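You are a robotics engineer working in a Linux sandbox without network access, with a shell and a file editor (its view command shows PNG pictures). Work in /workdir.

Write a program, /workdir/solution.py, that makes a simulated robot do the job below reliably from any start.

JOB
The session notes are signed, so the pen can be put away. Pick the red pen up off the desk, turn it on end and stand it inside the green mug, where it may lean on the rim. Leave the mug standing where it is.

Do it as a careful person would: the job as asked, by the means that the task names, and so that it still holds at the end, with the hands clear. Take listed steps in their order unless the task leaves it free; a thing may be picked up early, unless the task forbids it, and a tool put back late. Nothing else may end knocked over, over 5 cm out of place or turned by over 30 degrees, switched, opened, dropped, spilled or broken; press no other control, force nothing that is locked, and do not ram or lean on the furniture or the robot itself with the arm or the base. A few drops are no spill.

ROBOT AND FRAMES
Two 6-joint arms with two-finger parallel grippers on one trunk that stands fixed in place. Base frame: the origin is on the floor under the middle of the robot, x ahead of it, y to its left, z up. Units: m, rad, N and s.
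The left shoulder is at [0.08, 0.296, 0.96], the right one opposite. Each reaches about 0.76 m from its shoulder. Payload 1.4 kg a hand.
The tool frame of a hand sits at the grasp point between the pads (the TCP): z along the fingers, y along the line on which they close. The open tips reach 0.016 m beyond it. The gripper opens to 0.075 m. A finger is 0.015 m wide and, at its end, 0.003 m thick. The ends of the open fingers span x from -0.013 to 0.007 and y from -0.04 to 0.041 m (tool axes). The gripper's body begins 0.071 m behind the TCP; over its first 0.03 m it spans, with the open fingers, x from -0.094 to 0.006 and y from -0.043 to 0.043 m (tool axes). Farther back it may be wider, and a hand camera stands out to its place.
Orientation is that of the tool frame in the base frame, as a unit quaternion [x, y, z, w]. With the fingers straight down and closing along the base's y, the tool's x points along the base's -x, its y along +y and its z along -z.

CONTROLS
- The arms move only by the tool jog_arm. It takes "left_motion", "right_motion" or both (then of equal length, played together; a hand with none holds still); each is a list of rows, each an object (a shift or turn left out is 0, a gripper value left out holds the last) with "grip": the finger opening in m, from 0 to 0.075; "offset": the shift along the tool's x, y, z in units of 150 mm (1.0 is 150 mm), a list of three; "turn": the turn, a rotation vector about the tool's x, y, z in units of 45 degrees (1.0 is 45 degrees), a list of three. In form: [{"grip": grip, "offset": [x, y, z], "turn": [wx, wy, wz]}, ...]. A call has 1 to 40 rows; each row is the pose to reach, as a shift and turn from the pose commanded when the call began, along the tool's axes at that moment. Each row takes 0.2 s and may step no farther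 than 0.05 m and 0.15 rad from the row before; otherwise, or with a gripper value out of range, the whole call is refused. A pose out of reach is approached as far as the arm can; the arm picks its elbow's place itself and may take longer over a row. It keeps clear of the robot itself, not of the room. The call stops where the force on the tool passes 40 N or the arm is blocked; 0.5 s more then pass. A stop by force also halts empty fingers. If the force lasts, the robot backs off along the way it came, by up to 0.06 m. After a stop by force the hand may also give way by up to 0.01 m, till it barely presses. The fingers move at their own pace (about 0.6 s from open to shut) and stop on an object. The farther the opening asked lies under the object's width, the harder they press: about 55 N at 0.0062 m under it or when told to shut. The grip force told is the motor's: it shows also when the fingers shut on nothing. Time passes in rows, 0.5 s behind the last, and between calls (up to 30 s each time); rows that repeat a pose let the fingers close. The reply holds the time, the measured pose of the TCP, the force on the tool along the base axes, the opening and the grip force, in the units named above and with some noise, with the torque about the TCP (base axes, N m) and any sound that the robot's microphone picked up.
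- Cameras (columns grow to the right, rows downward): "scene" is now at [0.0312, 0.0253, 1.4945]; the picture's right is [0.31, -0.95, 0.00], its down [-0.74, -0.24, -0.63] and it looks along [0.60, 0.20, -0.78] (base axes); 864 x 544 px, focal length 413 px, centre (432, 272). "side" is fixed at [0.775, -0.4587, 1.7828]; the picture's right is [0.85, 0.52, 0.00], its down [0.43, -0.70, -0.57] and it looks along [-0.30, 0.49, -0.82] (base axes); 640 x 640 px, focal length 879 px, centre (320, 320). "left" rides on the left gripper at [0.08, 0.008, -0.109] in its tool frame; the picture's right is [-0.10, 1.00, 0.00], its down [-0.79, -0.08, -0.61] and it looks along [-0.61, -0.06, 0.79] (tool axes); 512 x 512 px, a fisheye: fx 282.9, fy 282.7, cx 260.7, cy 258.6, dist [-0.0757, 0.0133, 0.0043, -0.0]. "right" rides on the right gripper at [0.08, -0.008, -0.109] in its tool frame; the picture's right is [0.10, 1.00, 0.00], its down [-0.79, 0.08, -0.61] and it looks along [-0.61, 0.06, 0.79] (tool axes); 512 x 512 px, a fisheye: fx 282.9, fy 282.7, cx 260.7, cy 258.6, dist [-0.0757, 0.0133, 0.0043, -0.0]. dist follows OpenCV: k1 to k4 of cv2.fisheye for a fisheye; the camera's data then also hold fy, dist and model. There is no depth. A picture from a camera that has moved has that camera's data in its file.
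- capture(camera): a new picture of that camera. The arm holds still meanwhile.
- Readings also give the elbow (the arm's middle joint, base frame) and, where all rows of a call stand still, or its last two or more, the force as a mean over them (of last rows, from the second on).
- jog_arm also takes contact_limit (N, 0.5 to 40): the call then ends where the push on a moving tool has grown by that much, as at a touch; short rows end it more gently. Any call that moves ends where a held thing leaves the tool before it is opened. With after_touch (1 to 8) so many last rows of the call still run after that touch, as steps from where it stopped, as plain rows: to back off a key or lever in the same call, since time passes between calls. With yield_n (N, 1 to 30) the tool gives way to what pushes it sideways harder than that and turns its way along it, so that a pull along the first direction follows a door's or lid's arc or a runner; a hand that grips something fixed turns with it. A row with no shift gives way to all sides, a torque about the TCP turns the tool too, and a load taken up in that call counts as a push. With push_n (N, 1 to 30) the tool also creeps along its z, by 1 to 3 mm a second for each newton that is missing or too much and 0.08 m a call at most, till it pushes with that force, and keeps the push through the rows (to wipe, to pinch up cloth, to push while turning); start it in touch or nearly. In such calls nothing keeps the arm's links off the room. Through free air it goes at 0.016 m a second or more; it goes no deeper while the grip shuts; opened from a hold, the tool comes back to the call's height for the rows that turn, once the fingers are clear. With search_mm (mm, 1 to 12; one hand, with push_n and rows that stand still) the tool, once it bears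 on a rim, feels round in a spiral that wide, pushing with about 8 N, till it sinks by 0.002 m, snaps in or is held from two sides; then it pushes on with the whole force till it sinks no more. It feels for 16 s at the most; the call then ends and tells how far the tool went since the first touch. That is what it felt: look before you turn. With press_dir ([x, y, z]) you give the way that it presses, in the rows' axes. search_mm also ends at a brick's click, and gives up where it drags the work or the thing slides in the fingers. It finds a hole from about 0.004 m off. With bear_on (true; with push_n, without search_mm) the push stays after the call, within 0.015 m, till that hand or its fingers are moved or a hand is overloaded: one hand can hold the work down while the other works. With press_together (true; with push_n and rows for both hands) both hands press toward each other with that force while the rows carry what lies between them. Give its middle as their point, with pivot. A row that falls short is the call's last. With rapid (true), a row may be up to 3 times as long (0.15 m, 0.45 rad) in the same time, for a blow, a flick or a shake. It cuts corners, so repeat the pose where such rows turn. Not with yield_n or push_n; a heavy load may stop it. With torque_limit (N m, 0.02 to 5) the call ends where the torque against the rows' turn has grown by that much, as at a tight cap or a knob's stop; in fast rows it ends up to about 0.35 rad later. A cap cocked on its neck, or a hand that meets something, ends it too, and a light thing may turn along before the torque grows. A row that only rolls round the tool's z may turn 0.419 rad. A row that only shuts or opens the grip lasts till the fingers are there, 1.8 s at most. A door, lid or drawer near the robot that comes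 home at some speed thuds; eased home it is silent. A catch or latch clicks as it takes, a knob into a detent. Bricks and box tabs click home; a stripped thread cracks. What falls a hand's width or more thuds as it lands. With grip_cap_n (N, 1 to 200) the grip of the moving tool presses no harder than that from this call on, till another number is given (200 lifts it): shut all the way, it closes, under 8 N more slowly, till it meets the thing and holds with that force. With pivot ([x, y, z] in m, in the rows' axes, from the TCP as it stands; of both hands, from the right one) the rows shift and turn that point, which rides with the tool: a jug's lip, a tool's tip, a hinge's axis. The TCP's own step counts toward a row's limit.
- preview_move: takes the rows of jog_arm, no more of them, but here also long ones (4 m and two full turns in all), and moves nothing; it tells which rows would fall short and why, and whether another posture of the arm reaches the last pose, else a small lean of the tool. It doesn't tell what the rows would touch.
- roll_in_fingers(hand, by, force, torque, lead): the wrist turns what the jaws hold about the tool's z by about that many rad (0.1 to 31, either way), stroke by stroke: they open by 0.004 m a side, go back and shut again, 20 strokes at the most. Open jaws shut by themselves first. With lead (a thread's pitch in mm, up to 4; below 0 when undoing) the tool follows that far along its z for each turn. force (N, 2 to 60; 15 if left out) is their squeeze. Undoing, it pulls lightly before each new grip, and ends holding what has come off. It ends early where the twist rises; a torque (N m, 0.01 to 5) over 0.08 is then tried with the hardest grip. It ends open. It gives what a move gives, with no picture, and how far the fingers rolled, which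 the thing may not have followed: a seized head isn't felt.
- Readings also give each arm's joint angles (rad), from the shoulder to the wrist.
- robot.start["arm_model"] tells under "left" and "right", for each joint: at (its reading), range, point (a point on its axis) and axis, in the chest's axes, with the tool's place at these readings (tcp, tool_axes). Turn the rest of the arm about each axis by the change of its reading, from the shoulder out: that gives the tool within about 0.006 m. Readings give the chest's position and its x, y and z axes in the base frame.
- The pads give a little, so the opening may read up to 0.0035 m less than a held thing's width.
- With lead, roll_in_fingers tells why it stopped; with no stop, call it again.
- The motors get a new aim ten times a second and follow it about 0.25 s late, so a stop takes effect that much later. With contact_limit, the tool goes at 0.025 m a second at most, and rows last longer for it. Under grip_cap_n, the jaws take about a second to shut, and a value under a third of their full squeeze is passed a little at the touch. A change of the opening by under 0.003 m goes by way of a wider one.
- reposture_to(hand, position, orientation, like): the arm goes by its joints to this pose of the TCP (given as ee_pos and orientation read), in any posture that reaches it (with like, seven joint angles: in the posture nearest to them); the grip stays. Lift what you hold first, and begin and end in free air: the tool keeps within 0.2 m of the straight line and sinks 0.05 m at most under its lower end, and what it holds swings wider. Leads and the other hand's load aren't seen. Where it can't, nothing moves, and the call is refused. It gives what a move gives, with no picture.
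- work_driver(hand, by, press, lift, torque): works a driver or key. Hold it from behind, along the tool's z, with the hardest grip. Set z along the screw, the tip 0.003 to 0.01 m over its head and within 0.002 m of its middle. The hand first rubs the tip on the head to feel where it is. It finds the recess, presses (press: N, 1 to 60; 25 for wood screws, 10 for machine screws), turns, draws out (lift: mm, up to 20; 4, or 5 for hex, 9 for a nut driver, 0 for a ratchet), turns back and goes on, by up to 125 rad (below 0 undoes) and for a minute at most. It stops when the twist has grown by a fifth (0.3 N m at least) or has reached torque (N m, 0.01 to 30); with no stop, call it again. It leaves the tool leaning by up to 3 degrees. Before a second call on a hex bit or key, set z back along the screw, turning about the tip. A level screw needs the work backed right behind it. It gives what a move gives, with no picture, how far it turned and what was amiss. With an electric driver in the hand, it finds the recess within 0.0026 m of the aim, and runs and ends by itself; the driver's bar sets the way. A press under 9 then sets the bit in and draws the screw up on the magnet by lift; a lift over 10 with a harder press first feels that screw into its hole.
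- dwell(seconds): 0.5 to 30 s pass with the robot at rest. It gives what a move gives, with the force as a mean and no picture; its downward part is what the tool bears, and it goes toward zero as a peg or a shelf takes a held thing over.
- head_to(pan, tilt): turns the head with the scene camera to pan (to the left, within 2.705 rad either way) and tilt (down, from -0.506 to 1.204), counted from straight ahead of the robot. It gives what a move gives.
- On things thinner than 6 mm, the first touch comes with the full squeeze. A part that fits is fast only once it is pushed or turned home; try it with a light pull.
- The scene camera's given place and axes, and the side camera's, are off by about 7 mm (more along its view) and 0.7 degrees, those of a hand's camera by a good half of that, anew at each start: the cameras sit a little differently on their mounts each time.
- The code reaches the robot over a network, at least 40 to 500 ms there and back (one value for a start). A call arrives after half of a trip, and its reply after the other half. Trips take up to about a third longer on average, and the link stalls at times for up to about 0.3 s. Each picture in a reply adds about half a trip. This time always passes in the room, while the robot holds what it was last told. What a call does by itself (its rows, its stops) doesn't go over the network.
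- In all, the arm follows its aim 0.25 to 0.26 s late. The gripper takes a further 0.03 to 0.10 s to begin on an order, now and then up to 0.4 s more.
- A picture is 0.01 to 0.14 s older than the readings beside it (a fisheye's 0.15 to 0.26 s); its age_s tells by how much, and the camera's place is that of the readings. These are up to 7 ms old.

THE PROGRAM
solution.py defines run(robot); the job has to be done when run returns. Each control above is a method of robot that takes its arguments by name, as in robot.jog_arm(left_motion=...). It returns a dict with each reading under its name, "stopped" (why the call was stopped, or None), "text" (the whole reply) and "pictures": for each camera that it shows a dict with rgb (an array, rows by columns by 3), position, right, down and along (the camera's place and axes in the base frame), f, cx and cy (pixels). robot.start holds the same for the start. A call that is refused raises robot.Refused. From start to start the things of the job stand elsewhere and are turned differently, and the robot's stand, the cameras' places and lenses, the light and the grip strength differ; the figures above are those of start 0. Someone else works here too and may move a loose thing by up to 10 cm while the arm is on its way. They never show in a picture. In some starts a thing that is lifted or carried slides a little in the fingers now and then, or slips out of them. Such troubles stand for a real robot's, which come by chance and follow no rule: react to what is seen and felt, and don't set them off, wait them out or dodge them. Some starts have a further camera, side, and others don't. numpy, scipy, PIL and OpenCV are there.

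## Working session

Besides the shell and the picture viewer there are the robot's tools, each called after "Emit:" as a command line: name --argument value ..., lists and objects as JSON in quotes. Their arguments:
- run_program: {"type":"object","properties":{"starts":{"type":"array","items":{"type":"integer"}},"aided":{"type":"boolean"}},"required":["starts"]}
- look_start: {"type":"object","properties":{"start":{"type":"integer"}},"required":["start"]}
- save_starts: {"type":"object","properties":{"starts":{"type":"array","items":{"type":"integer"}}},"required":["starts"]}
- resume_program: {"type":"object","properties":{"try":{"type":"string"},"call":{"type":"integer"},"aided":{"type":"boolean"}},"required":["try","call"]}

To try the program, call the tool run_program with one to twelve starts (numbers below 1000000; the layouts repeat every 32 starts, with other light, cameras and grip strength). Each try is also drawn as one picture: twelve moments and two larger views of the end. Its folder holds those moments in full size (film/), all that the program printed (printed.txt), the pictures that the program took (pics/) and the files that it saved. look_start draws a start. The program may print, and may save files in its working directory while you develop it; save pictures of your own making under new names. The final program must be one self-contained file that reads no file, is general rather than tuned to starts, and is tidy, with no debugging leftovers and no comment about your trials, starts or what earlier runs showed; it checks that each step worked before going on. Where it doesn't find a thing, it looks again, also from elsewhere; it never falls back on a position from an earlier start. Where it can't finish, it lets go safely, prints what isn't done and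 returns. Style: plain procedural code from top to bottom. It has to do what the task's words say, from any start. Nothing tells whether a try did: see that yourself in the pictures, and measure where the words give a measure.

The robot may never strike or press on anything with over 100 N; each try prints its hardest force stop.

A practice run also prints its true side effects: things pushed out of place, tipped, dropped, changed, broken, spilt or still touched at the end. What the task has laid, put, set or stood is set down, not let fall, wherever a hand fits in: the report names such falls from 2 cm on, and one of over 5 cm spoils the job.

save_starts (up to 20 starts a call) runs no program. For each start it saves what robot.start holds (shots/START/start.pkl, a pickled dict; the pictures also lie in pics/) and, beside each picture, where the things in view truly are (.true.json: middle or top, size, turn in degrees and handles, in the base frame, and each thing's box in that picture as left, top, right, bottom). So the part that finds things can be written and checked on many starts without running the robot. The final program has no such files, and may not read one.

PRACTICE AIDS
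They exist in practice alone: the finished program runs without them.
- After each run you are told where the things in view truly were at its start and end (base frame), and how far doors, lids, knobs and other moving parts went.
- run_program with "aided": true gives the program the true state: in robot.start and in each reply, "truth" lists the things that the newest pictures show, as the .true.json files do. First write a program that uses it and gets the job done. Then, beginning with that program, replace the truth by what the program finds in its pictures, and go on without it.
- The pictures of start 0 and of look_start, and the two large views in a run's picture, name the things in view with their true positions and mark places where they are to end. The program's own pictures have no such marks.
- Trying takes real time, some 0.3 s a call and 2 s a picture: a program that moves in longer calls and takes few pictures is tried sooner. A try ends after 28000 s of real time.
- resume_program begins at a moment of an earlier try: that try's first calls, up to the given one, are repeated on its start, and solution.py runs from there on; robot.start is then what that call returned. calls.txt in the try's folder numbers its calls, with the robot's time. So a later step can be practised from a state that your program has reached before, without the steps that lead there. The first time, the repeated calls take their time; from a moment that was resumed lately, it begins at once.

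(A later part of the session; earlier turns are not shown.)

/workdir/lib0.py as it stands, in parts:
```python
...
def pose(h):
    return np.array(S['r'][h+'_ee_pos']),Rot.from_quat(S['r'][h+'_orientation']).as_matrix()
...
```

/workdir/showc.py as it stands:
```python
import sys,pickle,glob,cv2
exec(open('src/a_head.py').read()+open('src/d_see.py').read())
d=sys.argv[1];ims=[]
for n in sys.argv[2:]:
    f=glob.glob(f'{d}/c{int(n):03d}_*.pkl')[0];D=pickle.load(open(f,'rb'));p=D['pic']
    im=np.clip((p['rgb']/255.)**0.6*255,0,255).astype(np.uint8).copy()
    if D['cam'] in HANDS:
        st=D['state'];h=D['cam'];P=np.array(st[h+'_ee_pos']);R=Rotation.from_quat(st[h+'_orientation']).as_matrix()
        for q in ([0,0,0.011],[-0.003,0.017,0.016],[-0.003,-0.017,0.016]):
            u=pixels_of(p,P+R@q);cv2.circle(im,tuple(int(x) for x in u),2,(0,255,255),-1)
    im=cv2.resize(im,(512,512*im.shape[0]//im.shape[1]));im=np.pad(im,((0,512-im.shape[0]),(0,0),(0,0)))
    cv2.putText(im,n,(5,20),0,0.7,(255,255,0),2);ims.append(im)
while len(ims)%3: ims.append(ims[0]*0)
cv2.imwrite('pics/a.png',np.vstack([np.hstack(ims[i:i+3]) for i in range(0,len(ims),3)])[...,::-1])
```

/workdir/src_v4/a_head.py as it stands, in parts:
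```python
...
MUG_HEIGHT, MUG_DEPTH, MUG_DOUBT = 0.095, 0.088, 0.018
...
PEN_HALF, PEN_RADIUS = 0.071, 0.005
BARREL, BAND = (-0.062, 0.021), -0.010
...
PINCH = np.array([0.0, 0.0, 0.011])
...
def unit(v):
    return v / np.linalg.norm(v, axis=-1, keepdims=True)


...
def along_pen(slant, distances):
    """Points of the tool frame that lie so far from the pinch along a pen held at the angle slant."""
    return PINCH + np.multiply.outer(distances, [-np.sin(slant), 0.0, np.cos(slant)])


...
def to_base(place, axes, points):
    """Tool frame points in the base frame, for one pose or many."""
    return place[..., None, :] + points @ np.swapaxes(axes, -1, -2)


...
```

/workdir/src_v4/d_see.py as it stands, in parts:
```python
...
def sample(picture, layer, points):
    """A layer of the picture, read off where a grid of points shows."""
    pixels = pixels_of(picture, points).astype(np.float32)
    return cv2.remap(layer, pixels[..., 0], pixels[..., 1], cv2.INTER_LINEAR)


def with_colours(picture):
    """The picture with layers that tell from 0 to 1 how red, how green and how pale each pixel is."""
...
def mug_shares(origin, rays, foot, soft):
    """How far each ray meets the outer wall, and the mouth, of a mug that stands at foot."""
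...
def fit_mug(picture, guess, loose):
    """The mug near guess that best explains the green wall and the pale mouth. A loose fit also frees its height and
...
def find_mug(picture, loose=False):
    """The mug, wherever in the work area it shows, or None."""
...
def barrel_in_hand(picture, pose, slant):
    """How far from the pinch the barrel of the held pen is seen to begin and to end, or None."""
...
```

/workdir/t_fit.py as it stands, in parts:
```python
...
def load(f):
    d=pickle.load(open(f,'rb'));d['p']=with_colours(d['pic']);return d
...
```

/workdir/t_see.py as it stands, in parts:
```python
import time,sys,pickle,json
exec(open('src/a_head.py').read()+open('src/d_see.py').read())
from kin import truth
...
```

View /workdir/pics/a.png

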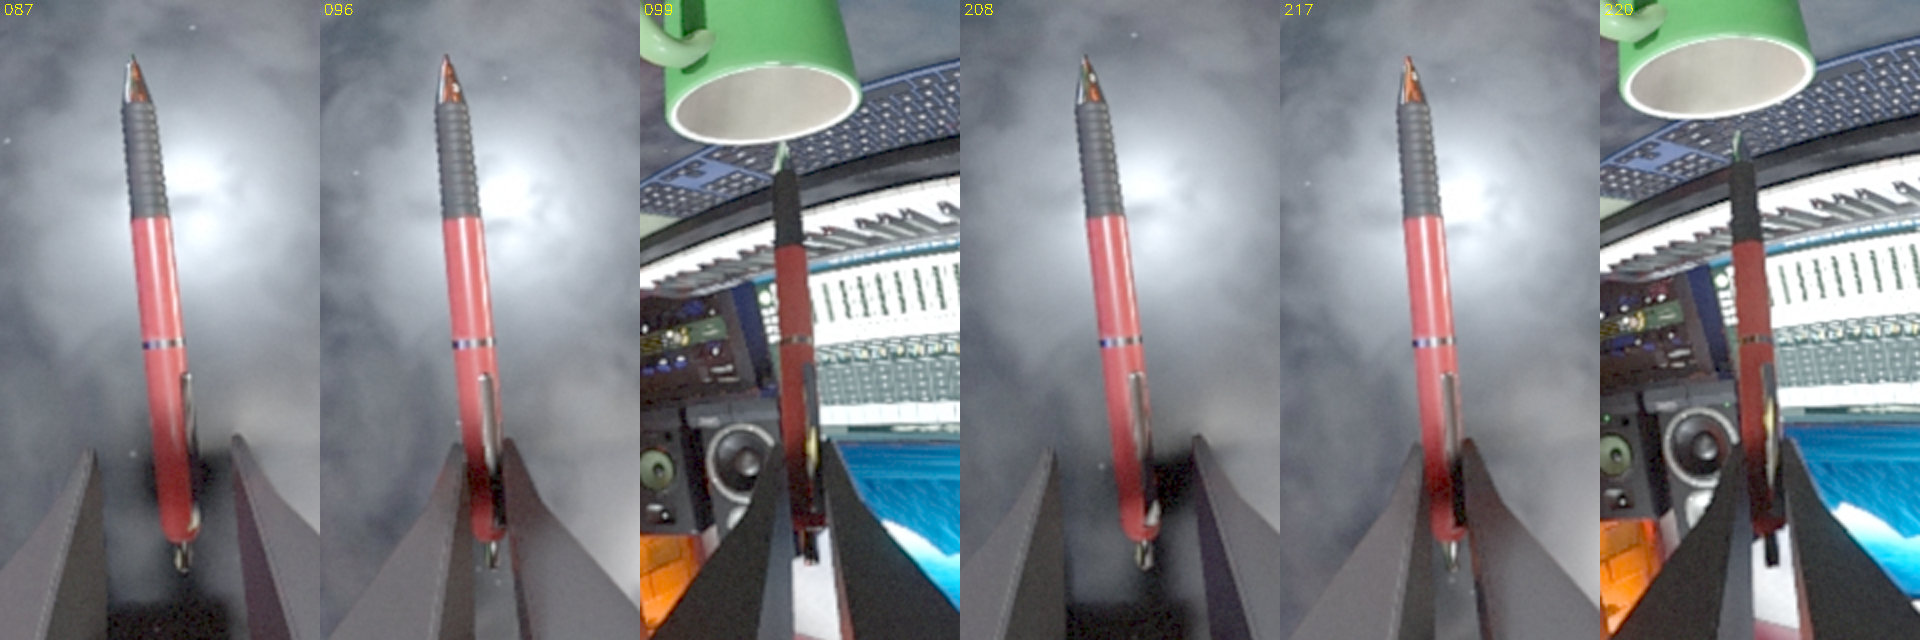

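```bash
cd /workdir && python showc.py runs/019_start154 17 18 19 20 24 28 && sed -n '/LOOK 29/,$p' runs/019_start154/log.txt | grep "LOOK\|enters\|fit_mug" | cut -c1-170 | tail -14
```

```text
   LOOK 30 right  TRUE pen [0.504, -0.011, 0.766] yaw 93.0 tilt 36 z [0.758, 0.773] mug [ 0.681 -0.188]
   LOOK 31 right  TRUE pen [0.504, -0.011, 0.766] yaw 93.0 tilt 36 z [0.758, 0.773] mug [ 0.681 -0.188]
   LOOK 32 right  TRUE pen [0.504, -0.011, 0.766] yaw 93.0 tilt 36 z [0.758, 0.773] mug [ 0.681 -0.188]
   LOOK 33 right  TRUE pen [0.504, -0.011, 0.766] yaw 93.0 tilt 36 z [0.758, 0.773] mug [ 0.681 -0.188]
   LOOK 34 right  TRUE pen [0.503, -0.011, 0.8] yaw 93.0 tilt 47 z [0.79, 0.809] mug [ 0.681 -0.188]
     LOOK 35 right  TRUE pen [0.6, -0.197, 0.928] yaw 172.0 tilt 88 z [0.857, 0.999] mug [ 0.681 -0.188]
     LOOK 36 right  TRUE pen [0.689, -0.187, 0.952] yaw 173.0 tilt 88 z [0.88, 1.023] mug [ 0.681 -0.188]
     - fit_mug ([ 0.69  -0.184  0.803] (0.6349 0.6325) (0.0004739 0.003635)) 
     LOOK 37 right  TRUE pen [0.69, -0.186, 0.917] yaw 169.0 tilt 89 z [0.845, 0.988] mug [ 0.681 -0.188]
     - fit_mug ([ 0.69  -0.183  0.793] (0.9193 0.5621) (0.001678 0.00317)) 
     LOOK 38 right  TRUE pen [0.689, -0.187, 0.88] yaw 168.0 tilt 89 z [0.809, 0.952] mug [ 0.681 -0.188]
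     - fit_mug ([ 0.684 -0.184  0.793] (0.9472 0.5223) (0.003806 0.002621)) 
     - pen_enters_mug True 
   LOOK 39 scene  TRUE pen [0.701, -0.2, 0.836] yaw 131.0 tilt 87 z [0.766, 0.906] mug [ 0.68  -0.188]
```

View /workdir/pics/a.png

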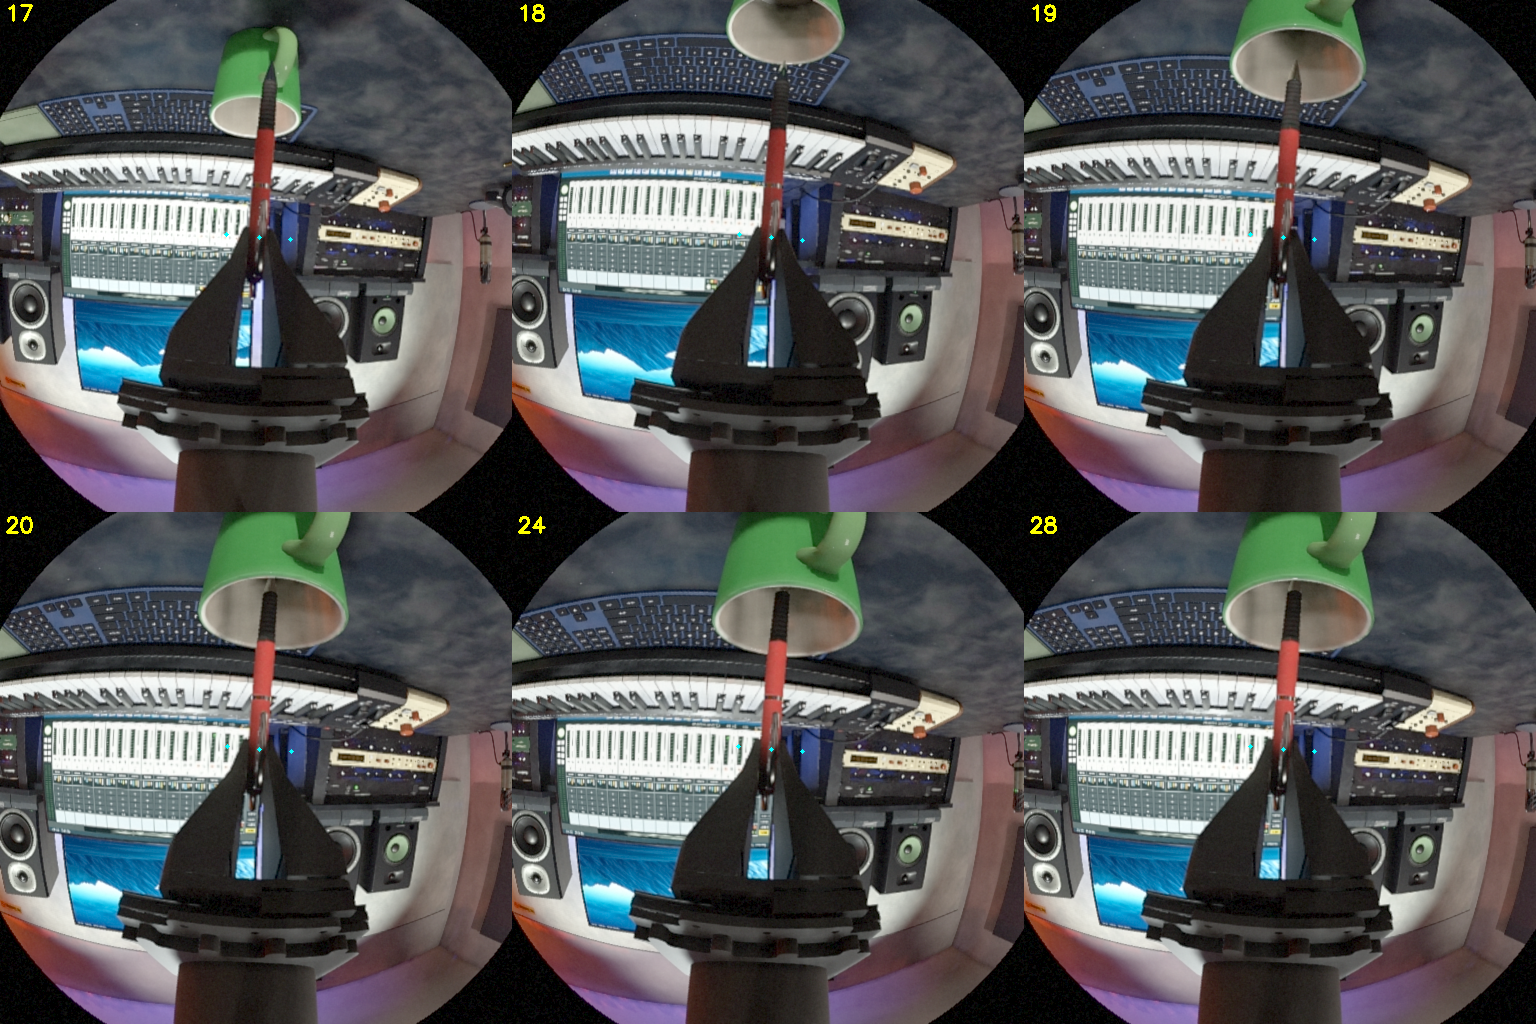

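```bash
cd /workdir && cat > held_data.py <<'E'
import glob,pickle,json,cv2,numpy as np
from scipy.spatial.transform import Rotation
def load_png(f):
    j=json.load(open(f[:-4]+'.json')); p={k:(np.array(v) if isinstance(v,list) else v) for k,v in j.items()}
    p['rgb']=cv2.imread(f)[...,::-1].copy(); return p
def held(pattern='runs/*'):
    for f in sorted(glob.glob(pattern+'/c*_*.pkl')):
        if not any(t in f for t in('stand_in_mug','face_mug','enter_mug')) or '_scene' in f: continue
        D=pickle.load(open(f,'rb')); g=D.get('grasp')
        if not g or g['slant']>0 or 'end' not in g: continue
        st=D['state'];h=D['cam']
        D['pose']=np.array(st[h+'_ee_pos']),Rotation.from_quat(st[h+'_orientation']).as_matrix(); D['file']=f
        yield D
def from_png(f,like,**more):
    D=pickle.load(open(like,'rb'));st=D['state'];h=D['cam'];q=D['pic']
    P,R=np.array(st[h+'_ee_pos']),Rotation.from_quat(st[h+'_orientation']).as_matrix()
    C=np.array([q['right'],q['down'],q['along']]).T; M=R.T@C; m=R.T@(q['position']-P)
    p=load_png(f);C2=np.array([p['right'],p['down'],p['along']]).T;R2=Rotation.from_matrix(C2@M.T).as_matrix()
    return dict(pic=p,pose=(p['position']-R2@m,R2),file=f,truth={},cam=h,**more)
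def s159():
    like=sorted(glob.glob('runs/019_start159/c*_left_*.pkl'))[0]
    for n in '096 099 102 106 111 117 121 124 126 136 139 146 149 217 220 224 235 238 244 249'.split():
        yield from_png('runs/018_start159/pics/%s_left.png'%n,like,grasp=dict(hand='left',end=1,slant=np.radians(-70)),tag='x')
E
cat runs/018_start159/pics/099_left.json; echo; python - <<'E'
from held_data import *
import collections
c=collections.Counter()
for D in held(): c[(D['file'][5:8],D['tag'],D['grasp']['end'])]+=1
print(c, sum(c.values()))
E
```

```text
{"position": [0.4349, 0.0192, 0.9689], "right": [0.5982, 0.7968, 0.085], "down": [-0.2785, 0.1073, 0.9544], "along": [0.7514, -0.5947, 0.2861], "f": 282.9, "cx": 260.7, "cy": 258.6, "fy": 282.7, "dist": [-0.0757, 0.0133, 0.0043, -0.0], "model": "fisheye", "age_s": 0.202}
Counter({('009', 'enter_mug', 1): 60, ('009', 'face_mug', 1): 35, ('019', 'enter_mug', 1): 27, ('014', 'enter_mug', 1): 25, ('010', 'enter_mug', 1): 21, ('011', 'enter_mug', 1): 18, ('012', 'enter_mug', 1): 18, ('008', 'enter_mug', 1): 12, ('009', 'stand_in_mug', 1): 12, ('008', 'stand_in_mug', -1): 9, ('009', 'enter_mug', -1): 9, ('010', 'enter_mug', -1): 9, ('011', 'enter_mug', -1): 9, ('014', 'face_mug', 1): 9, ('015', 'enter_mug', 1): 9, ('019', 'face_mug', 1): 9, ('014', 'stand_in_mug', 1): 8, ('010', 'stand_in_mug', 1): 7, ('010', 'face_mug', 1): 7, ('019', 'stand_in_mug', 1): 7, ('007', 'enter_mug', 1): 6, ('008', 'enter_mug', -1): 6, ('011', 'stand_in_mug', 1): 6, ('011', 'face_mug', 1): 6, ('012', 'enter_mug', -1): 6, ('012', 'stand_in_mug', 1): 6, ('012', 'face_mug', 1): 6, ('014', 'enter_mug', -1): 6, ('009', 'stand_in_mug', -1): 5, ('008', 'stand_in_mug', 1): 4, ('008', 'face_mug', 1): 4, ('015', 'face_mug', 1): 4, ('009', 'face_mug', -1): 3, ('010', 'stand_in_mug',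 -1): 3, ('010', 'face_mug', -1): 3, ('011', 'stand_in_mug', -1): 3, ('011', 'face_mug', -1): 3, ('015', 'stand_in_mug', 1): 3, ('015', 'enter_mug', -1): 3, ('007', 'stand_in_mug', 1): 2, ('007', 'face_mug', 1): 2, ('008', 'face_mug', -1): 2, ('012', 'stand_in_mug', -1): 2, ('012', 'face_mug', -1): 2, ('014', 'stand_in_mug', -1): 2, ('014', 'face_mug', -1): 2, ('015', 'stand_in_mug', -1): 2, ('015', 'face_mug', -1): 1}) 423
```

```bash
cd /workdir && cat > t_strip.py <<'E'
import sys
from held_data import *
exec(open('src/a_head.py').read()+open('src/d_see.py').read())
ims=[]
data=[D for D in held() if D['tag']==sys.argv[1]]+[D for k,D in enumerate(s159()) if k in (0,1,5,9,14)]
for D in data:
    p=with_colours(D['pic']);g=D['grasp']
    along=np.arange(-0.035,0.135,0.0005)
    grid=along_pen(g['slant'],along)[:,None]+np.outer(np.arange(-0.011,0.0105,0.0005),[0,1,0])
    im=sample(p,p['rgb'],to_base(*D['pose'],grid))
    im=np.clip((im/255.)**0.55*255,0,255).astype(np.uint8)[::-1].copy()
    cv2.putText(im,D['file'].split('/')[1][9:],(1,10),0,0.35,(255,255,0),1);ims.append(im)
n=38
while len(ims)%n: ims.append(ims[0]*0)
cv2.imwrite('pics/a.png',np.vstack([np.hstack(ims[i:i+n]) for i in range(0,len(ims),n)])[...,::-1])
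E
python t_strip.py face_mug
```

```text
(no output)
```

View /workdir/pics/a.png

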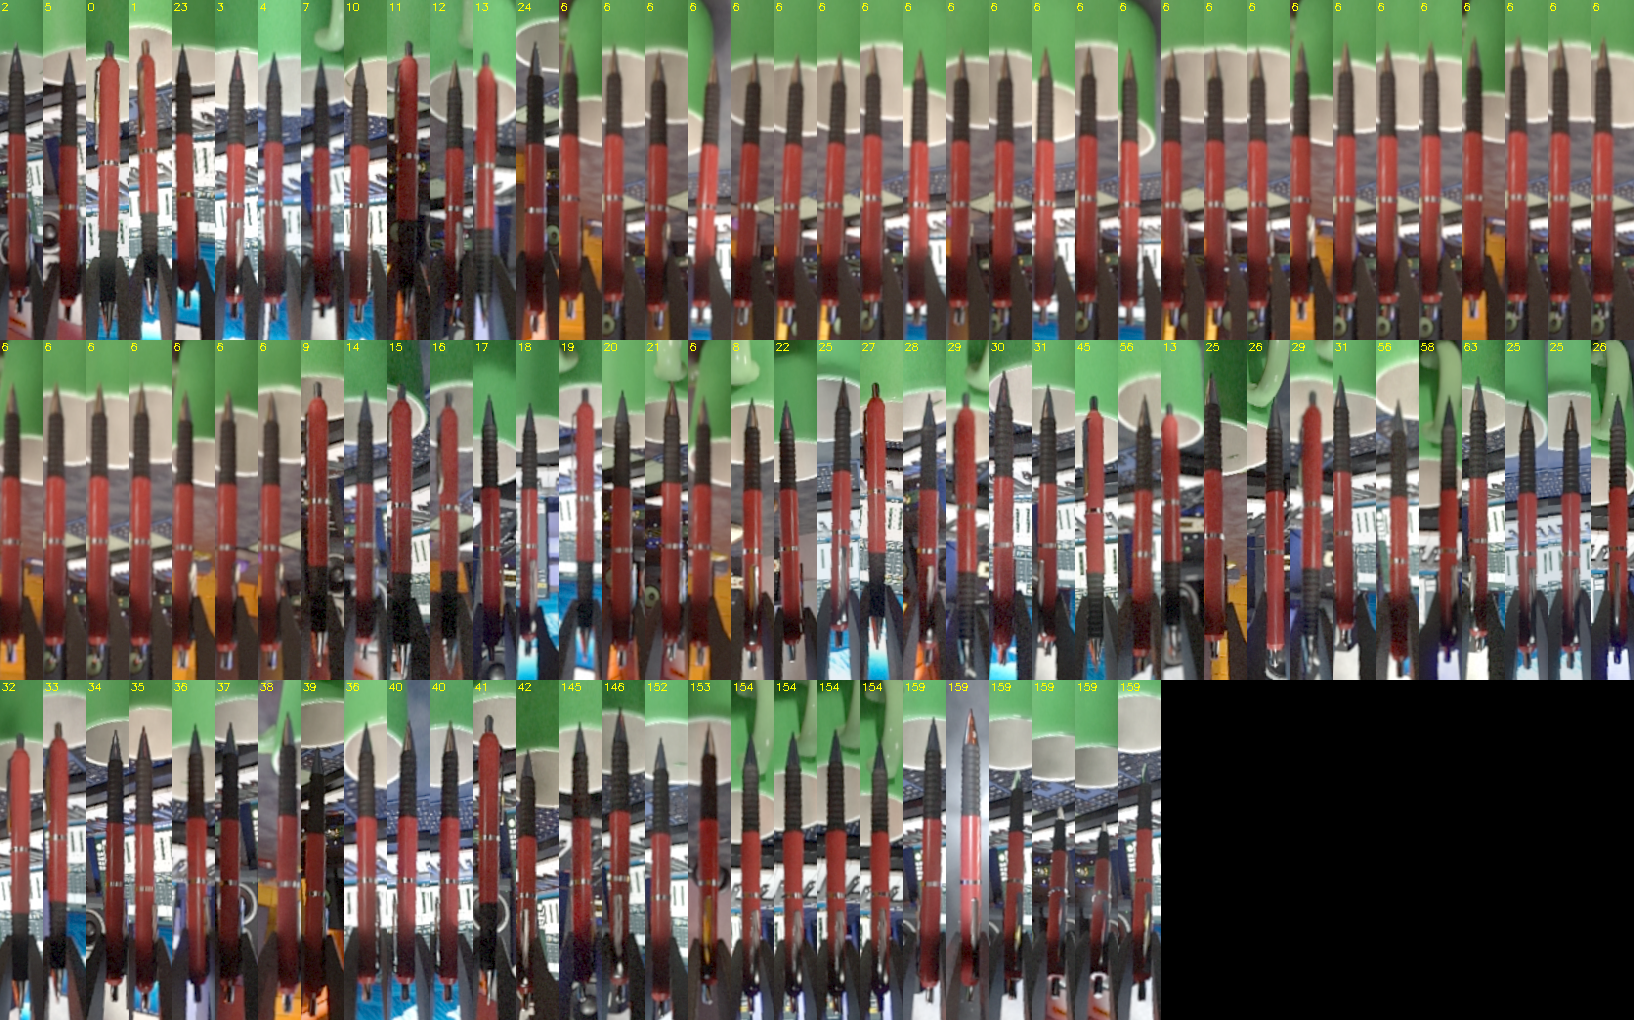

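```bash
cd /workdir && cat > held_new.py <<'E'
def marks_in_hand(picture, pose, slant, span):
    """How far from the pinch, along a pen held at the angle slant, the band and the barrel's outer end are seen;
    span is how far they lie apart on the pen. Returns None if no barrel shows, and no band if that is too faint."""
    step = 0.0005
    along = np.arange(-0.05, 0.16, step)
    grid = along_pen(slant, along)[:, None] + np.outer(np.arange(-0.018, 0.0185, 0.001), [0, 1, 0])
    redness = np.maximum(sample(picture, picture["redness"], to_base(*pose, grid)), 0)
    narrow = cv2.blur(cv2.morphologyEx(redness, cv2.MORPH_TOPHAT, np.ones((1, 19), np.uint8)), (5, 1))[:, 8:-8]
    red = cv2.morphologyEx((narrow.max(1) > 0.2).astype(np.uint8), cv2.MORPH_CLOSE, np.ones((15, 1), np.uint8))
    count, _, stats, _ = cv2.connectedComponentsWithStats(red)
    if count < 2:
        return None
    _, first, _, rows, _ = stats[1 + stats[1:, cv2.CC_STAT_HEIGHT].argmax()]
    if rows * step < 0.025:
        return None
    last = first + rows - 1
    middle = narrow[max(first, last - int(1.3 * span / step)):last].mean(0).argmax()
    profile = cv2.blur(redness, (7, 1))[:, 8 + middle]
    level = 0.5 * np.median(profile[last - 24:last - 4])
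    end = along[max(k for k in range(last - 24, min(last + 8, len(along))) if profile[k] >= level)]
    closed = cv2.morphologyEx(profile, cv2.MORPH_CLOSE, np.ones((11, 1), np.uint8)).ravel()
    dip = (closed - profile) * (abs((end - along) / span - 0.85) < 0.35)
    near = abs(along - along[dip.argmax()]) < 0.002
    return along[near] @ dip[near] ** 2 / (dip[near] ** 2).sum(), end, dip.max(), dip[abs(along - along[dip.argmax()]) > 0.003].max(), level*2
E
cat > t_held.py <<'E'
import sys
from held_data import *
exec(open('src/a_head.py').read()+open('src/d_see.py').read()+open('held_new.py').read())
def solve(p,pose,slant,band,end,span):
    cam=(pose[1].T@(p['position']-pose[0]))
    rays=along_pen(slant,np.array([band,end]))-cam
    ss=np.radians(np.arange(-100,-19,0.5))
    w=np.stack([-np.sin(ss),np.cos(ss)],-1); o=(cam-PINCH)[[0,2]]; r=rays[:,[0,2]]
    cr=lambda a,b:a[...,0]*b[...,1]-a[...,1]*b[...,0]
    d=cr(o,r)[None]/cr(w[:,None],r[None])
    k=abs(d[:,1]-d[:,0]-span).argmin()
    return ss[k],d[k,1]
out=[]
for D in list(held())+list(s159()):
    p=with_colours(D['pic']);g=D['grasp']
    outer=max(g['end']*np.array(BARREL));span=outer-g['end']*BAND
    m=marks_in_hand(p,D['pose'],g['slant'],span)
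    if not m: print(D['file'],'none');continue
    s,d=solve(p,D['pose'],g['slant'],m[0],m[1],span)
    out.append((D['file'],D['tag'],g['end'],np.degrees(g['slant']),np.degrees(s-g['slant']),d+PEN_HALF-outer,*m))
pickle.dump(out,open('t_held.pkl','wb'))
import itertools
for k,G in itertools.groupby(out,key=lambda o:o[0].split('/')[1]):
    G=[o for o in G]
    print(k,G[0][2],round(G[0][3]),' '.join('%s%+.0f(%.2f/%.2f)'%(o[1][0],o[4],o[8],o[9]) for o in (G[:6] if 'x'!=G[0][1] else G)))
E
timeout 500 python t_held.py
```

```text
007_start2 1 -70 s+0(0.37/0.00) f+1(0.30/0.03) e+0(0.28/0.03) e+0(0.28/0.01) e+0(0.30/0.01)
007_start5 1 -70 s+1(0.44/0.01) f+1(0.32/0.00) e+2(0.30/0.01) e+2(0.29/0.01) e+2(0.27/0.01)
008_start0 -1 -58 s-0(0.32/0.02) f+0(0.32/0.01) e+0(0.31/0.01) e+1(0.29/0.02) e+8(0.40/0.00)
008_start1 -1 -58 s+4(0.46/0.03) f+4(0.27/0.03) e+4(0.24/0.03) e+5(0.26/0.02) e+18(0.33/0.00)
008_start13 -1 -58 s+4(0.39/0.00) s+4(0.43/0.00) s+4(0.42/0.00) s+4(0.41/0.00) s+4(0.34/0.01) s+3(0.38/0.00)
008_start23 1 -58 s+1(0.34/0.01) f+1(0.33/0.00) e+2(0.27/0.01) e+1(0.24/0.00) e+2(0.24/0.02)
008_start3 1 -58 s+1(0.43/0.01) f+0(0.30/0.00) e+1(0.29/0.00) e+1(0.32/0.00) e+1(0.34/0.01)
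008_start4 1 -58 s+1(0.29/0.01) f+2(0.25/0.05) e+2(0.24/0.02) e+2(0.26/0.03) e+2(0.26/0.00)
008_start7 1 -64 s+4(0.37/0.01) f+4(0.26/0.01) e+3(0.29/0.01) e+2(0.27/0.01) e+4(0.23/0.01)
009_start10 1 -58 s+2(0.48/0.02) f+3(0.26/0.01) e+2(0.27/0.03) e+3(0.26/0.03) e+1(0.28/0.00)
009_start11 -1 -70 s+3(0.32/0.00) f+4(0.25/0.01) e+3(0.35/0.01) e+3(0.32/0.02) e-30(0.02/0.01)
009_start12 1 -58 s+0(0.37/0.00) f+3(0.31/0.00) e+3(0.32/0.00) e+3(0.33/0.01) e+2(0.35/0.01)
009_start13 -1 -58 s+3(0.32/0.01) s+3(0.42/0.00) f+5(0.30/0.00) e+3(0.31/0.00) e+4(0.21/0.01) e+18(0.27/0.03)
009_start24 1 -70 s-15(0.27/0.00) f-15(0.29/0.00) e-14(0.30/0.01) e-15(0.32/0.01) e-14(0.30/0.00)
009_start6 1 -58 s-1(0.36/0.00) f-2(0.30/0.01) f-2(0.28/0.01) f-4(0.29/0.00) e-3(0.31/0.01) e-2(0.32/0.01)
009_start9 -1 -70 s+0(0.39/0.01) s+0(0.37/0.02) f+1(0.25/0.00) e+0(0.26/0.01) e+1(0.22/0.01) e+34(0.24/0.01)
010_start14 1 -70 s+0(0.30/0.01) f+0(0.28/0.03) e+2(0.24/0.04) e+1(0.24/0.01) e+1(0.22/0.01)
010_start15 -1 -64 s-1(0.37/0.02) f+0(0.31/0.00) e+0(0.30/0.01) e+0(0.30/0.02) e+16(0.32/0.02)
010_start16 -1 -58 s+3(0.33/0.01) f+3(0.34/0.01) e+3(0.32/0.02) e+3(0.35/0.01) e+22(0.35/0.01)
010_start17 1 -58 s+3(0.25/0.02) f+3(0.33/0.01) e+1(0.31/0.01) e+2(0.33/0.01) e+3(0.27/0.00)
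010_start18 1 -70 s+7(0.39/0.00) f+8(0.31/0.00) e+10(0.30/0.03) e+9(0.28/0.02) e+9(0.26/0.01)
010_start19 -1 -70 s+4(0.34/0.02) f+6(0.24/0.02) e+6(0.25/0.02) e+6(0.27/0.02) e+34(0.04/0.01)
010_start20 1 -70 s-2(0.32/0.01) f-2(0.26/0.00) e-4(0.29/0.02) e-3(0.29/0.01) e-3(0.29/0.01)
010_start21 1 -70 s-2(0.34/0.01) f-3(0.22/0.01) e-5(0.28/0.00) e-3(0.28/0.02) e-5(0.28/0.00)
010_start6 1 -58 s+1(0.45/0.02) f-0(0.30/0.01) e-0(0.30/0.02) e-1(0.32/0.02) e-1(0.34/0.01)
010_start8 1 -58 s+2(0.38/0.00) f+1(0.34/0.00) e+0(0.36/0.02) e+1(0.36/0.03) e+0(0.37/0.01)
011_start22 1 -64 s+3(0.31/0.00) f+3(0.34/0.01) e+3(0.34/0.02) e+2(0.36/0.01) e+3(0.29/0.01)
011_start25 1 -58 s+2(0.30/0.00) f+1(0.28/0.02) e+1(0.28/0.02) e+1(0.26/0.01) e+2(0.30/0.00)
011_start27 -1 -70 s+6(0.36/0.01) f+7(0.28/0.01) e+6(0.29/0.02) e+7(0.28/0.01) e+32(0.32/0.02)
011_start28 1 -70 s-1(0.40/0.01) f+1(0.37/0.01) e+0(0.33/0.01) e-1(0.37/0.01) e+1(0.31/0.01)
011_start29 -1 -58 s+3(0.38/0.01) f+4(0.30/0.01) e+3(0.23/0.01) e+4(0.23/0.01) e+21(0.24/0.00)
011_start30 1 -70 s-15(0.40/0.01) f-17(0.32/0.01) e-18(0.28/0.01) e-19(0.25/0.02) e-16(0.29/0.00)
011_start31 1 -70 s+0(0.41/0.00) f+0(0.29/0.01) e-1(0.27/0.00) e-1(0.21/0.01) e+0(0.31/0.00)
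011_start45 -1 -58 s+3(0.38/0.01) f+4(0.31/0.01) e+3(0.30/0.00) e+3(0.38/0.01) e+25(0.31/0.01)
011_start56 1 -58 s-2(0.43/0.01) f-5(0.31/0.02) e-3(0.30/0.02) e-4(0.28/0.01) e-4(0.26/0.01)
012_start13 -1 -70 s+11(0.38/0.01) f+11(0.26/0.01) e+12(0.29/0.01) e+12(0.29/0.01) e+4(0.02/0.01)
012_start25 1 -58 s-6(0.34/0.01) f-6(0.34/0.01) e-5(0.32/0.01) e-5(0.30/0.01) e-4(0.34/0.01)
012_start26 1 -64 s+2(0.46/0.01) f+0(0.31/0.01) e+2(0.31/0.01) e+2(0.28/0.01) e+2(0.34/0.01)
012_start29 -1 -58 s+3(0.34/0.02) f+4(0.28/0.01) e+3(0.24/0.01) e+4(0.24/0.02) e+24(0.28/0.01)
012_start31 1 -70 s+0(0.38/0.02) f+0(0.26/0.01) e+1(0.26/0.00) e+0(0.22/0.01) e+2(0.26/0.02)
012_start56 1 -58 s-4(0.45/0.02) f-5(0.29/0.02) e-6(0.32/0.01) e-5(0.28/0.01) e-6(0.25/0.01)
012_start58 1 -58 s+3(0.29/0.00) f+2(0.29/0.01) e+2(0.29/0.01) e+0(0.27/0.00) e+2(0.20/0.01)
012_start63 1 -70 s-1(0.46/0.01) f-1(0.30/0.00) e-2(0.27/0.01) e-1(0.25/0.01) e-1(0.29/0.02)
014_start25 1 -58 s+3(0.25/0.01) f+3(0.30/0.01) e+2(0.32/0.00) f+3(0.28/0.01) e+2(0.30/0.00) e+1(0.29/0.01)
014_start26 1 -58 s+2(0.37/0.02) f+2(0.30/0.01) e+2(0.32/0.00) e+1(0.31/0.01) e+2(0.25/0.00)
014_start32 -1 -64 s+2(0.30/0.01) f+3(0.31/0.01) e+2(0.30/0.00) e+3(0.29/0.01) e+22(0.31/0.01)
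014_start33 -1 -70 s+1(0.42/0.01) f+3(0.29/0.02) e+2(0.29/0.02) e+3(0.25/0.02) e-30(0.02/0.01)
014_start34 1 -70 s+0(0.37/0.01) f+0(0.29/0.02) e+0(0.22/0.02) e+0(0.22/0.01) e+2(0.26/0.01)
014_start35 1 -70 s-8(0.43/0.01) f-6(0.26/0.01) e-5(0.24/0.01) e-6(0.23/0.02) e-6(0.21/0.01)
014_start36 1 -58 s-1(0.30/0.00) f-2(0.33/0.01) e-3(0.36/0.01) e-2(0.33/0.00) e-1(0.31/0.00)
014_start37 1 -64 s-2(0.31/0.01) f-2(0.26/0.00) e-2(0.30/0.00) e-3(0.24/0.01) e-1(0.33/0.01)
014_start38 1 -64 s-13(0.40/0.03) f-16(0.35/0.01) e-13(0.34/0.01) e-14(0.35/0.01) e-12(0.36/0.01)
014_start39 1 -70 s-6(0.31/0.01) f+4(0.27/0.01) e+4(0.22/0.01) e+3(0.28/0.01) e+6(0.34/0.00)
015_start36 1 -58 s-0(0.29/0.01) f-2(0.25/0.02) e-2(0.24/0.01) e-3(0.25/0.01) e-1(0.27/0.00)
015_start40 1 -58 s-1(0.31/0.00) f-3(0.37/0.01) f-2(0.33/0.02) e-2(0.28/0.03) e-3(0.31/0.01) e-2(0.31/0.01)
015_start41 -1 -70 s-2(0.41/0.01) s-1(0.42/0.01) f+0(0.30/0.01) e-1(0.30/0.01) e+0(0.28/0.00) e+33(0.10/0.01)
015_start42 1 -58 s+3(0.42/0.01) f+3(0.28/0.00) e+4(0.29/0.01) e+4(0.33/0.01) e+4(0.30/0.04)
019_start145 1 -58 s-2(0.23/0.02) f-1(0.32/0.01) e-1(0.32/0.01) e-1(0.32/0.01) e-3(0.23/0.00)
019_start146 1 -64 s-10(0.37/0.00) f-10(0.27/0.01) e-10(0.26/0.00) e-10(0.27/0.01) e-10(0.27/0.01)
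019_start152 1 -58 s-2(0.45/0.01) f-3(0.27/0.01) e-3(0.28/0.01) e-3(0.26/0.02) e-4(0.32/0.01)
019_start153 1 -58 s-3(0.25/0.00) f-3(0.35/0.01) e-2(0.29/0.01) e-4(0.34/0.00) e-3(0.33/0.00)
019_start154 1 -58 s-2(0.33/0.01) f-3(0.35/0.00) e-2(0.32/0.01) e-5(0.35/0.00) e-3(0.30/0.01) f-3(0.36/0.01)
019_start159 1 -70 s-10(0.45/0.01) f-8(0.32/0.01) e-4(0.29/0.01) e-8(0.25/0.01) e-7(0.23/0.01)
018_start159 1 -70 x-8(0.48/0.02) x+22(0.25/0.01) x+21(0.27/0.01) x+21(0.29/0.02) x+32(0.33/0.02) x+38(0.25/0.02) x+38(0.23/0.03) x+37(0.23/0.02) x+42(0.26/0.01) x+45(0.14/0.04) x+44(0.12/0.05) x+44(0.12/0.05) x+46(0.02/0.00) x-9(0.47/0.01) x+18(0.29/0.01) x+18(0.30/0.01) x+20(0.26/0.04) x+20(0.25/0.01) x+19(0.32/0.01) x+28(0.39/0.03)
```

```bash
cd /workdir && cat > t_enter.py <<'E'
import sys
from held_data import *
exec(open('src/a_head.py').read()+open('src/d_see.py').read())
import os
if not os.path.exists('t_enter.pkl'):
    out=[]
    for D in [D for D in held() if D['tag']=='enter_mug']+[D for D in s159() if D['file'][-12:-9] in '106 111 124 126 146 149 244 249']:
        p=with_colours(D['pic']);g=D['grasp']
        guess=D['mug']['place'] if 'mug' in D else None
        if guess is None:
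            m=find_mug(p,loose=True); guess=m['place'] if m else np.array([0.615,-0.113,0.77])
        depth=guess[2]+MUG_HEIGHT-to_base(*D['pose'],along_pen(g['slant'],np.array([0.114])))[0,2]
        if depth<0: continue
        foot,shows,areas=fit_mug(p,guess,True)
        D['foot']=foot;D['depth']=depth;out.append(D)
    pickle.dump(out,open('t_enter.pkl','wb'))
def signs(picture,pose,slant,length,mug):
    along = np.arange(0.01, length - 0.008, 0.001)
    grid = to_base(*pose, along_pen(slant, along)[:, None] + np.outer(np.arange(-0.018, 0.0185, 0.001), [0, 1, 0]))
    wall, mouth = (share.reshape(grid.shape[:2])[:, 9:-9].min(1) > 0.9 for share in mug_shares(
        picture["position"], unit(grid - picture["position"]).reshape(-1, 3), mug["place"], 0.001))
    mouth &= along < length-0.016
    green = cv2.blur(sample(picture, picture["green"], grid), (3, 1))[:, 9:-9].min(1)
    light = cv2.blur(sample(picture, picture["rgb"], grid)[..., 1].astype(np.float32), (3, 1))+5
    shade = (light / cv2.morphologyEx(light, cv2.MORPH_CLOSE, np.ones((1, 17), np.uint8)))[:, 10:-10].min(1)
    return wall.sum(),green[wall].mean() if wall.any() else -1,mouth.sum(),np.median(shade[mouth]) if mouth.any() else -1
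rows=[]
for D in pickle.load(open('t_enter.pkl','rb')):
    p=with_colours(D['pic']);g=D['grasp']
    b=barrel_in_hand(p,D['pose'],g['slant'])
    L=0.114
    rows.append((D['file'],g['end'],D['depth'],*signs(p,D['pose'],g['slant'],L,dict(place=D['foot']))))
good=[r for r in rows if '018_' not in r[0]]
print(len(good),'shade pct',np.percentile([r[6] for r in good if r[5]>=3],[0,50,90,97,100]).round(2),'green',np.percentile([r[4] for r in good if r[3]>=5],[0,3,10,50]).round(2))
for r in rows:
    if '018_' in r[0] or (r[5]>=3 and r[6]>0.55) or (r[3]>=5 and r[4]<0.7) or (r[2]>0.035 and (r[3]<5 or r[5]<3)): print(r[0][5:],r[1],'d%.3f wall %d %.2f mouth %d %.2f'%r[2:])
E
timeout 550 python t_enter.py
```

```text
148 shade pct [0.09 0.19 0.31 0.38 0.61] green [0.24 0.56 0.73 0.95]
009_start6/c153_left_enter_mug.pkl 1 d0.043 wall 14 0.62 mouth 33 0.17
010_start18/c024_left_enter_mug.pkl 1 d0.021 wall 0 -1.00 mouth 17 0.57
010_start19/c018_left_enter_mug.pkl -1 d0.046 wall 28 0.89 mouth 18 0.41
011_start25/c016_right_enter_mug.pkl 1 d0.039 wall 0 -1.00 mouth 34 0.12
011_start28/c009_left_enter_mug.pkl 1 d0.024 wall 0 -1.00 mouth 11 0.56
011_start28/c010_left_enter_mug.pkl 1 d0.049 wall 38 0.91 mouth 1 0.15
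011_start56/c018_left_enter_mug.pkl 1 d0.051 wall 21 1.00 mouth 31 0.19
012_start25/c023_left_enter_mug.pkl 1 d0.037 wall 0 -1.00 mouth 36 0.17
012_start26/c042_right_enter_mug.pkl 1 d0.022 wall 0 -1.00 mouth 12 0.61
012_start31/c018_left_enter_mug.pkl 1 d0.041 wall 16 1.00 mouth 22 0.20
015_start42/c018_left_enter_mug.pkl 1 d0.054 wall 21 1.00 mouth 31 0.15
019_start146/c018_left_enter_mug.pkl 1 d0.041 wall 11 0.98 mouth 29 0.19
019_start154/c020_right_enter_mug.pkl 1 d0.047 wall 5 0.24 mouth 38 0.20
019_start154/c028_right_enter_mug.pkl 1 d0.047 wall 7 0.42 mouth 37 0.19
019_start159/c018_left_enter_mug.pkl 1 d0.041 wall 15 0.98 mouth 22 0.12
018_start159/pics/106_left.png 1 d0.022 wall 0 -1.00 mouth 16 0.95
018_start159/pics/111_left.png 1 d0.048 wall 26 0.99 mouth 18 1.00
018_start159/pics/124_left.png 1 d0.032 wall 3 0.73 mouth 25 0.98
018_start159/pics/126_left.png 1 d0.061 wall 44 0.97 mouth 11 0.92
018_start159/pics/146_left.png 1 d0.038 wall 11 0.92 mouth 24 0.96
018_start159/pics/149_left.png 1 d0.065 wall 51 0.95 mouth 9 0.97
018_start159/pics/244_left.png 1 d0.017 wall 0 -1.00 mouth 13 0.96
018_start159/pics/249_left.png 1 d0.045 wall 22 0.97 mouth 19 0.98
```

```bash
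cd /workdir && cat > t_pinch.py <<'E'
import glob,re,sys
rows=[]
for f in sorted(sum([glob.glob(a+'/log.txt') for a in sys.argv[1:]],[])):
    L=[l.strip() for l in open(f)];g=None;tilt=None
    for i,t in enumerate(L):
        if t.startswith('< hover_over_pen {'): g=re.search(r'hand=(.)\w+ end=(\S+) slant=(\S+) cant=(\S+) skew=(\S+) hold=([^ }]+)',t).groups()
        m=re.search(r'TRUE pen .* tilt (\S+)',t)
        if m: tilt=m.group(1)
        if t.startswith('- set_grip') and i and L[i-1].startswith('- touch_down') and float(t.split()[-1])<0.016:
            rest=L[i+1:]; k=next((j for j,u in enumerate(rest) if u.startswith('> survey')),len(rest))
            left=[j for j,u in enumerate(rest[:k]) if 'left the tool' in u]
            ok=next(u for u in rest if u.startswith('< pick_up')).split()[-1]
            w2=next((u.split()[-1] for u in rest[:4] if u.startswith('- rise')),'')
            rows.append((float(t.split()[-1]),f.split('/')[1],g,round(-float(g[1])*float(g[5]),3),'tilt',tilt,'w2',w2,ok,'LEFT' if left else ''))
print(len(rows))
import collections
print(collections.Counter((round(r[0]*2000)/2,r[3]<-0.02,r[-2]=='True' and not r[-1]) for r in rows).most_common())
for r in sorted(rows):
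    if r[0]>0.0096 or r[-2]!='True' or r[-1]: print(*r)
E
python t_pinch.py 'runs/01[0-59]*'
```

```text
86
[((9.0, True, True), 18), ((8.5, False, True), 15), ((11.5, True, True), 12), ((8.0, False, True), 9), ((9.0, False, True), 9), ((11.0, True, True), 8), ((0.0, False, False), 3), ((8.5, True, True), 3), ((9.0, True, False), 2), ((10.5, True, False), 1), ((0.5, False, False), 1), ((0.0, True, False), 1), ((8.5, False, False), 1), ((10.0, True, True), 1), ((11.0, True, False), 1), ((12.0, True, True), 1)]
0.0 012_start26 ('r', '1', '-64', '0', '0', '0.043') -0.043 tilt 179 w2 0.0341 False 
0.0 012_start26 ('r', '1', '77', '0', '0', '0') -0.0 tilt 0 w2 0.0341 False 
0.0 012_start26 ('r', '1', '77', '0', '0', '0') -0.0 tilt 179 w2 0.0341 False 
0.0 012_start26 ('r', '1', '77', '0', '0', '0') -0.0 tilt 179 w2 0.0341 False 
0.0006 012_start26 ('r', '1', '77', '0', '0', '0') -0.0 tilt 179 w2 0.0335 False 
0.0083 015_start41 ('l', '-1', '-70', '0', '0', '0.043') 0.043 tilt 0 w2 0.0083 True LEFT
0.0088 010_start18 ('l', '1', '-70', '0', '0', '0.043') -0.043 tilt 127 w2 0.0 False LEFT
0.009 012_start63 ('l', '1', '-64', '-6', '0', '0.043') -0.043 tilt 0 w2 0.0 False LEFT
0.0098 019_start146 ('l', '1', '57', '0', '0', '0.04') -0.04 tilt 18 w2 0.0098 True 
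0.0103 010_start18 ('l', '1', '-70', '0', '0', '0.043') -0.043 tilt 54 w2 0.0 False LEFT
0.0109 012_start26 ('r', '1', '-64', '0', '0', '0.043') -0.043 tilt 179 w2 0.0087 True 
0.0109 014_start35 ('l', '1', '-70', '0', '0', '0.043') -0.043 tilt 0 w2 0.0109 True 
0.011 011_start30 ('l', '1', '-70', '0', '0', '0.043') -0.043 tilt 54 w2 0.011 True 
0.011 014_start34 ('l', '1', '-70', '0', '0', '0.043') -0.043 tilt 0 w2 0.011 True 
0.011 019_start154 ('r', '1', '65', '0', '0', '0.04') -0.04 tilt 0 w2 0.0 False LEFT
0.0112 010_start17 ('r', '1', '-58', '0', '-12', '0.043') -0.043 tilt 0 w2 0.0112 True 
0.0112 010_start21 ('l', '1', '-70', '0', '0', '0.043') -0.043 tilt 0 w2 0.0112 True 
0.0112 012_start25 ('l', '1', '-58', '0', '0', '0.043') -0.043 tilt 54 w2 0.0109 True 
0.0112 019_start153 ('l', '1', '77', '0', '0', '0.04') -0.04 tilt 0 w2 0.0112 True 
0.0113 014_start36 ('r', '1', '-58', '0', '0', '0.043') -0.043 tilt 0 w2 0.0113 True 
0.0113 014_start38 ('l', '1', '-64', '0', '-12', '0.043') -0.043 tilt 0 w2 0.0113 True 
0.0113 015_start36 ('r', '1', '-58', '0', '0', '0.043') -0.043 tilt 0 w2 0.0113 True 
0.0113 019_start145 ('r', '1', '-58', '0', '-12', '0.043') -0.043 tilt 0 w2 0.0113 True 
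0.0114 010_start14 ('l', '1', '-70', '0', '0', '0.043') -0.043 tilt 0 w2 0.0112 True 
0.0114 014_start37 ('l', '1', '-64', '0', '0', '0.043') -0.043 tilt 0 w2 0.0114 True 
0.0114 014_start39 ('l', '1', '-70', '0', '0', '0.043') -0.043 tilt 0 w2 0.011 True 
0.0115 011_start22 ('r', '1', '-64', '0', '0', '0.043') -0.043 tilt 36 w2 0.0115 True 
0.0116 010_start20 ('l', '1', '-70', '0', '12', '0.043') -0.043 tilt 0 w2 0.0116 True 
0.0116 012_start31 ('l', '1', '-70', '-6', '0', '0.043') -0.043 tilt 54 w2 0.0116 True 
0.0116 015_start40 ('r', '1', '-58', '0', '12', '0.043') -0.043 tilt 54 w2 0.0116 True 
0.0116 019_start159 ('l', '1', '65', '0', '0', '0.04') -0.04 tilt 162 w2 0.0116 True 
0.0119 019_start159 ('l', '1', '-70', '0', '0', '0.043') -0.043 tilt 144 w2 0.0118 True 
```

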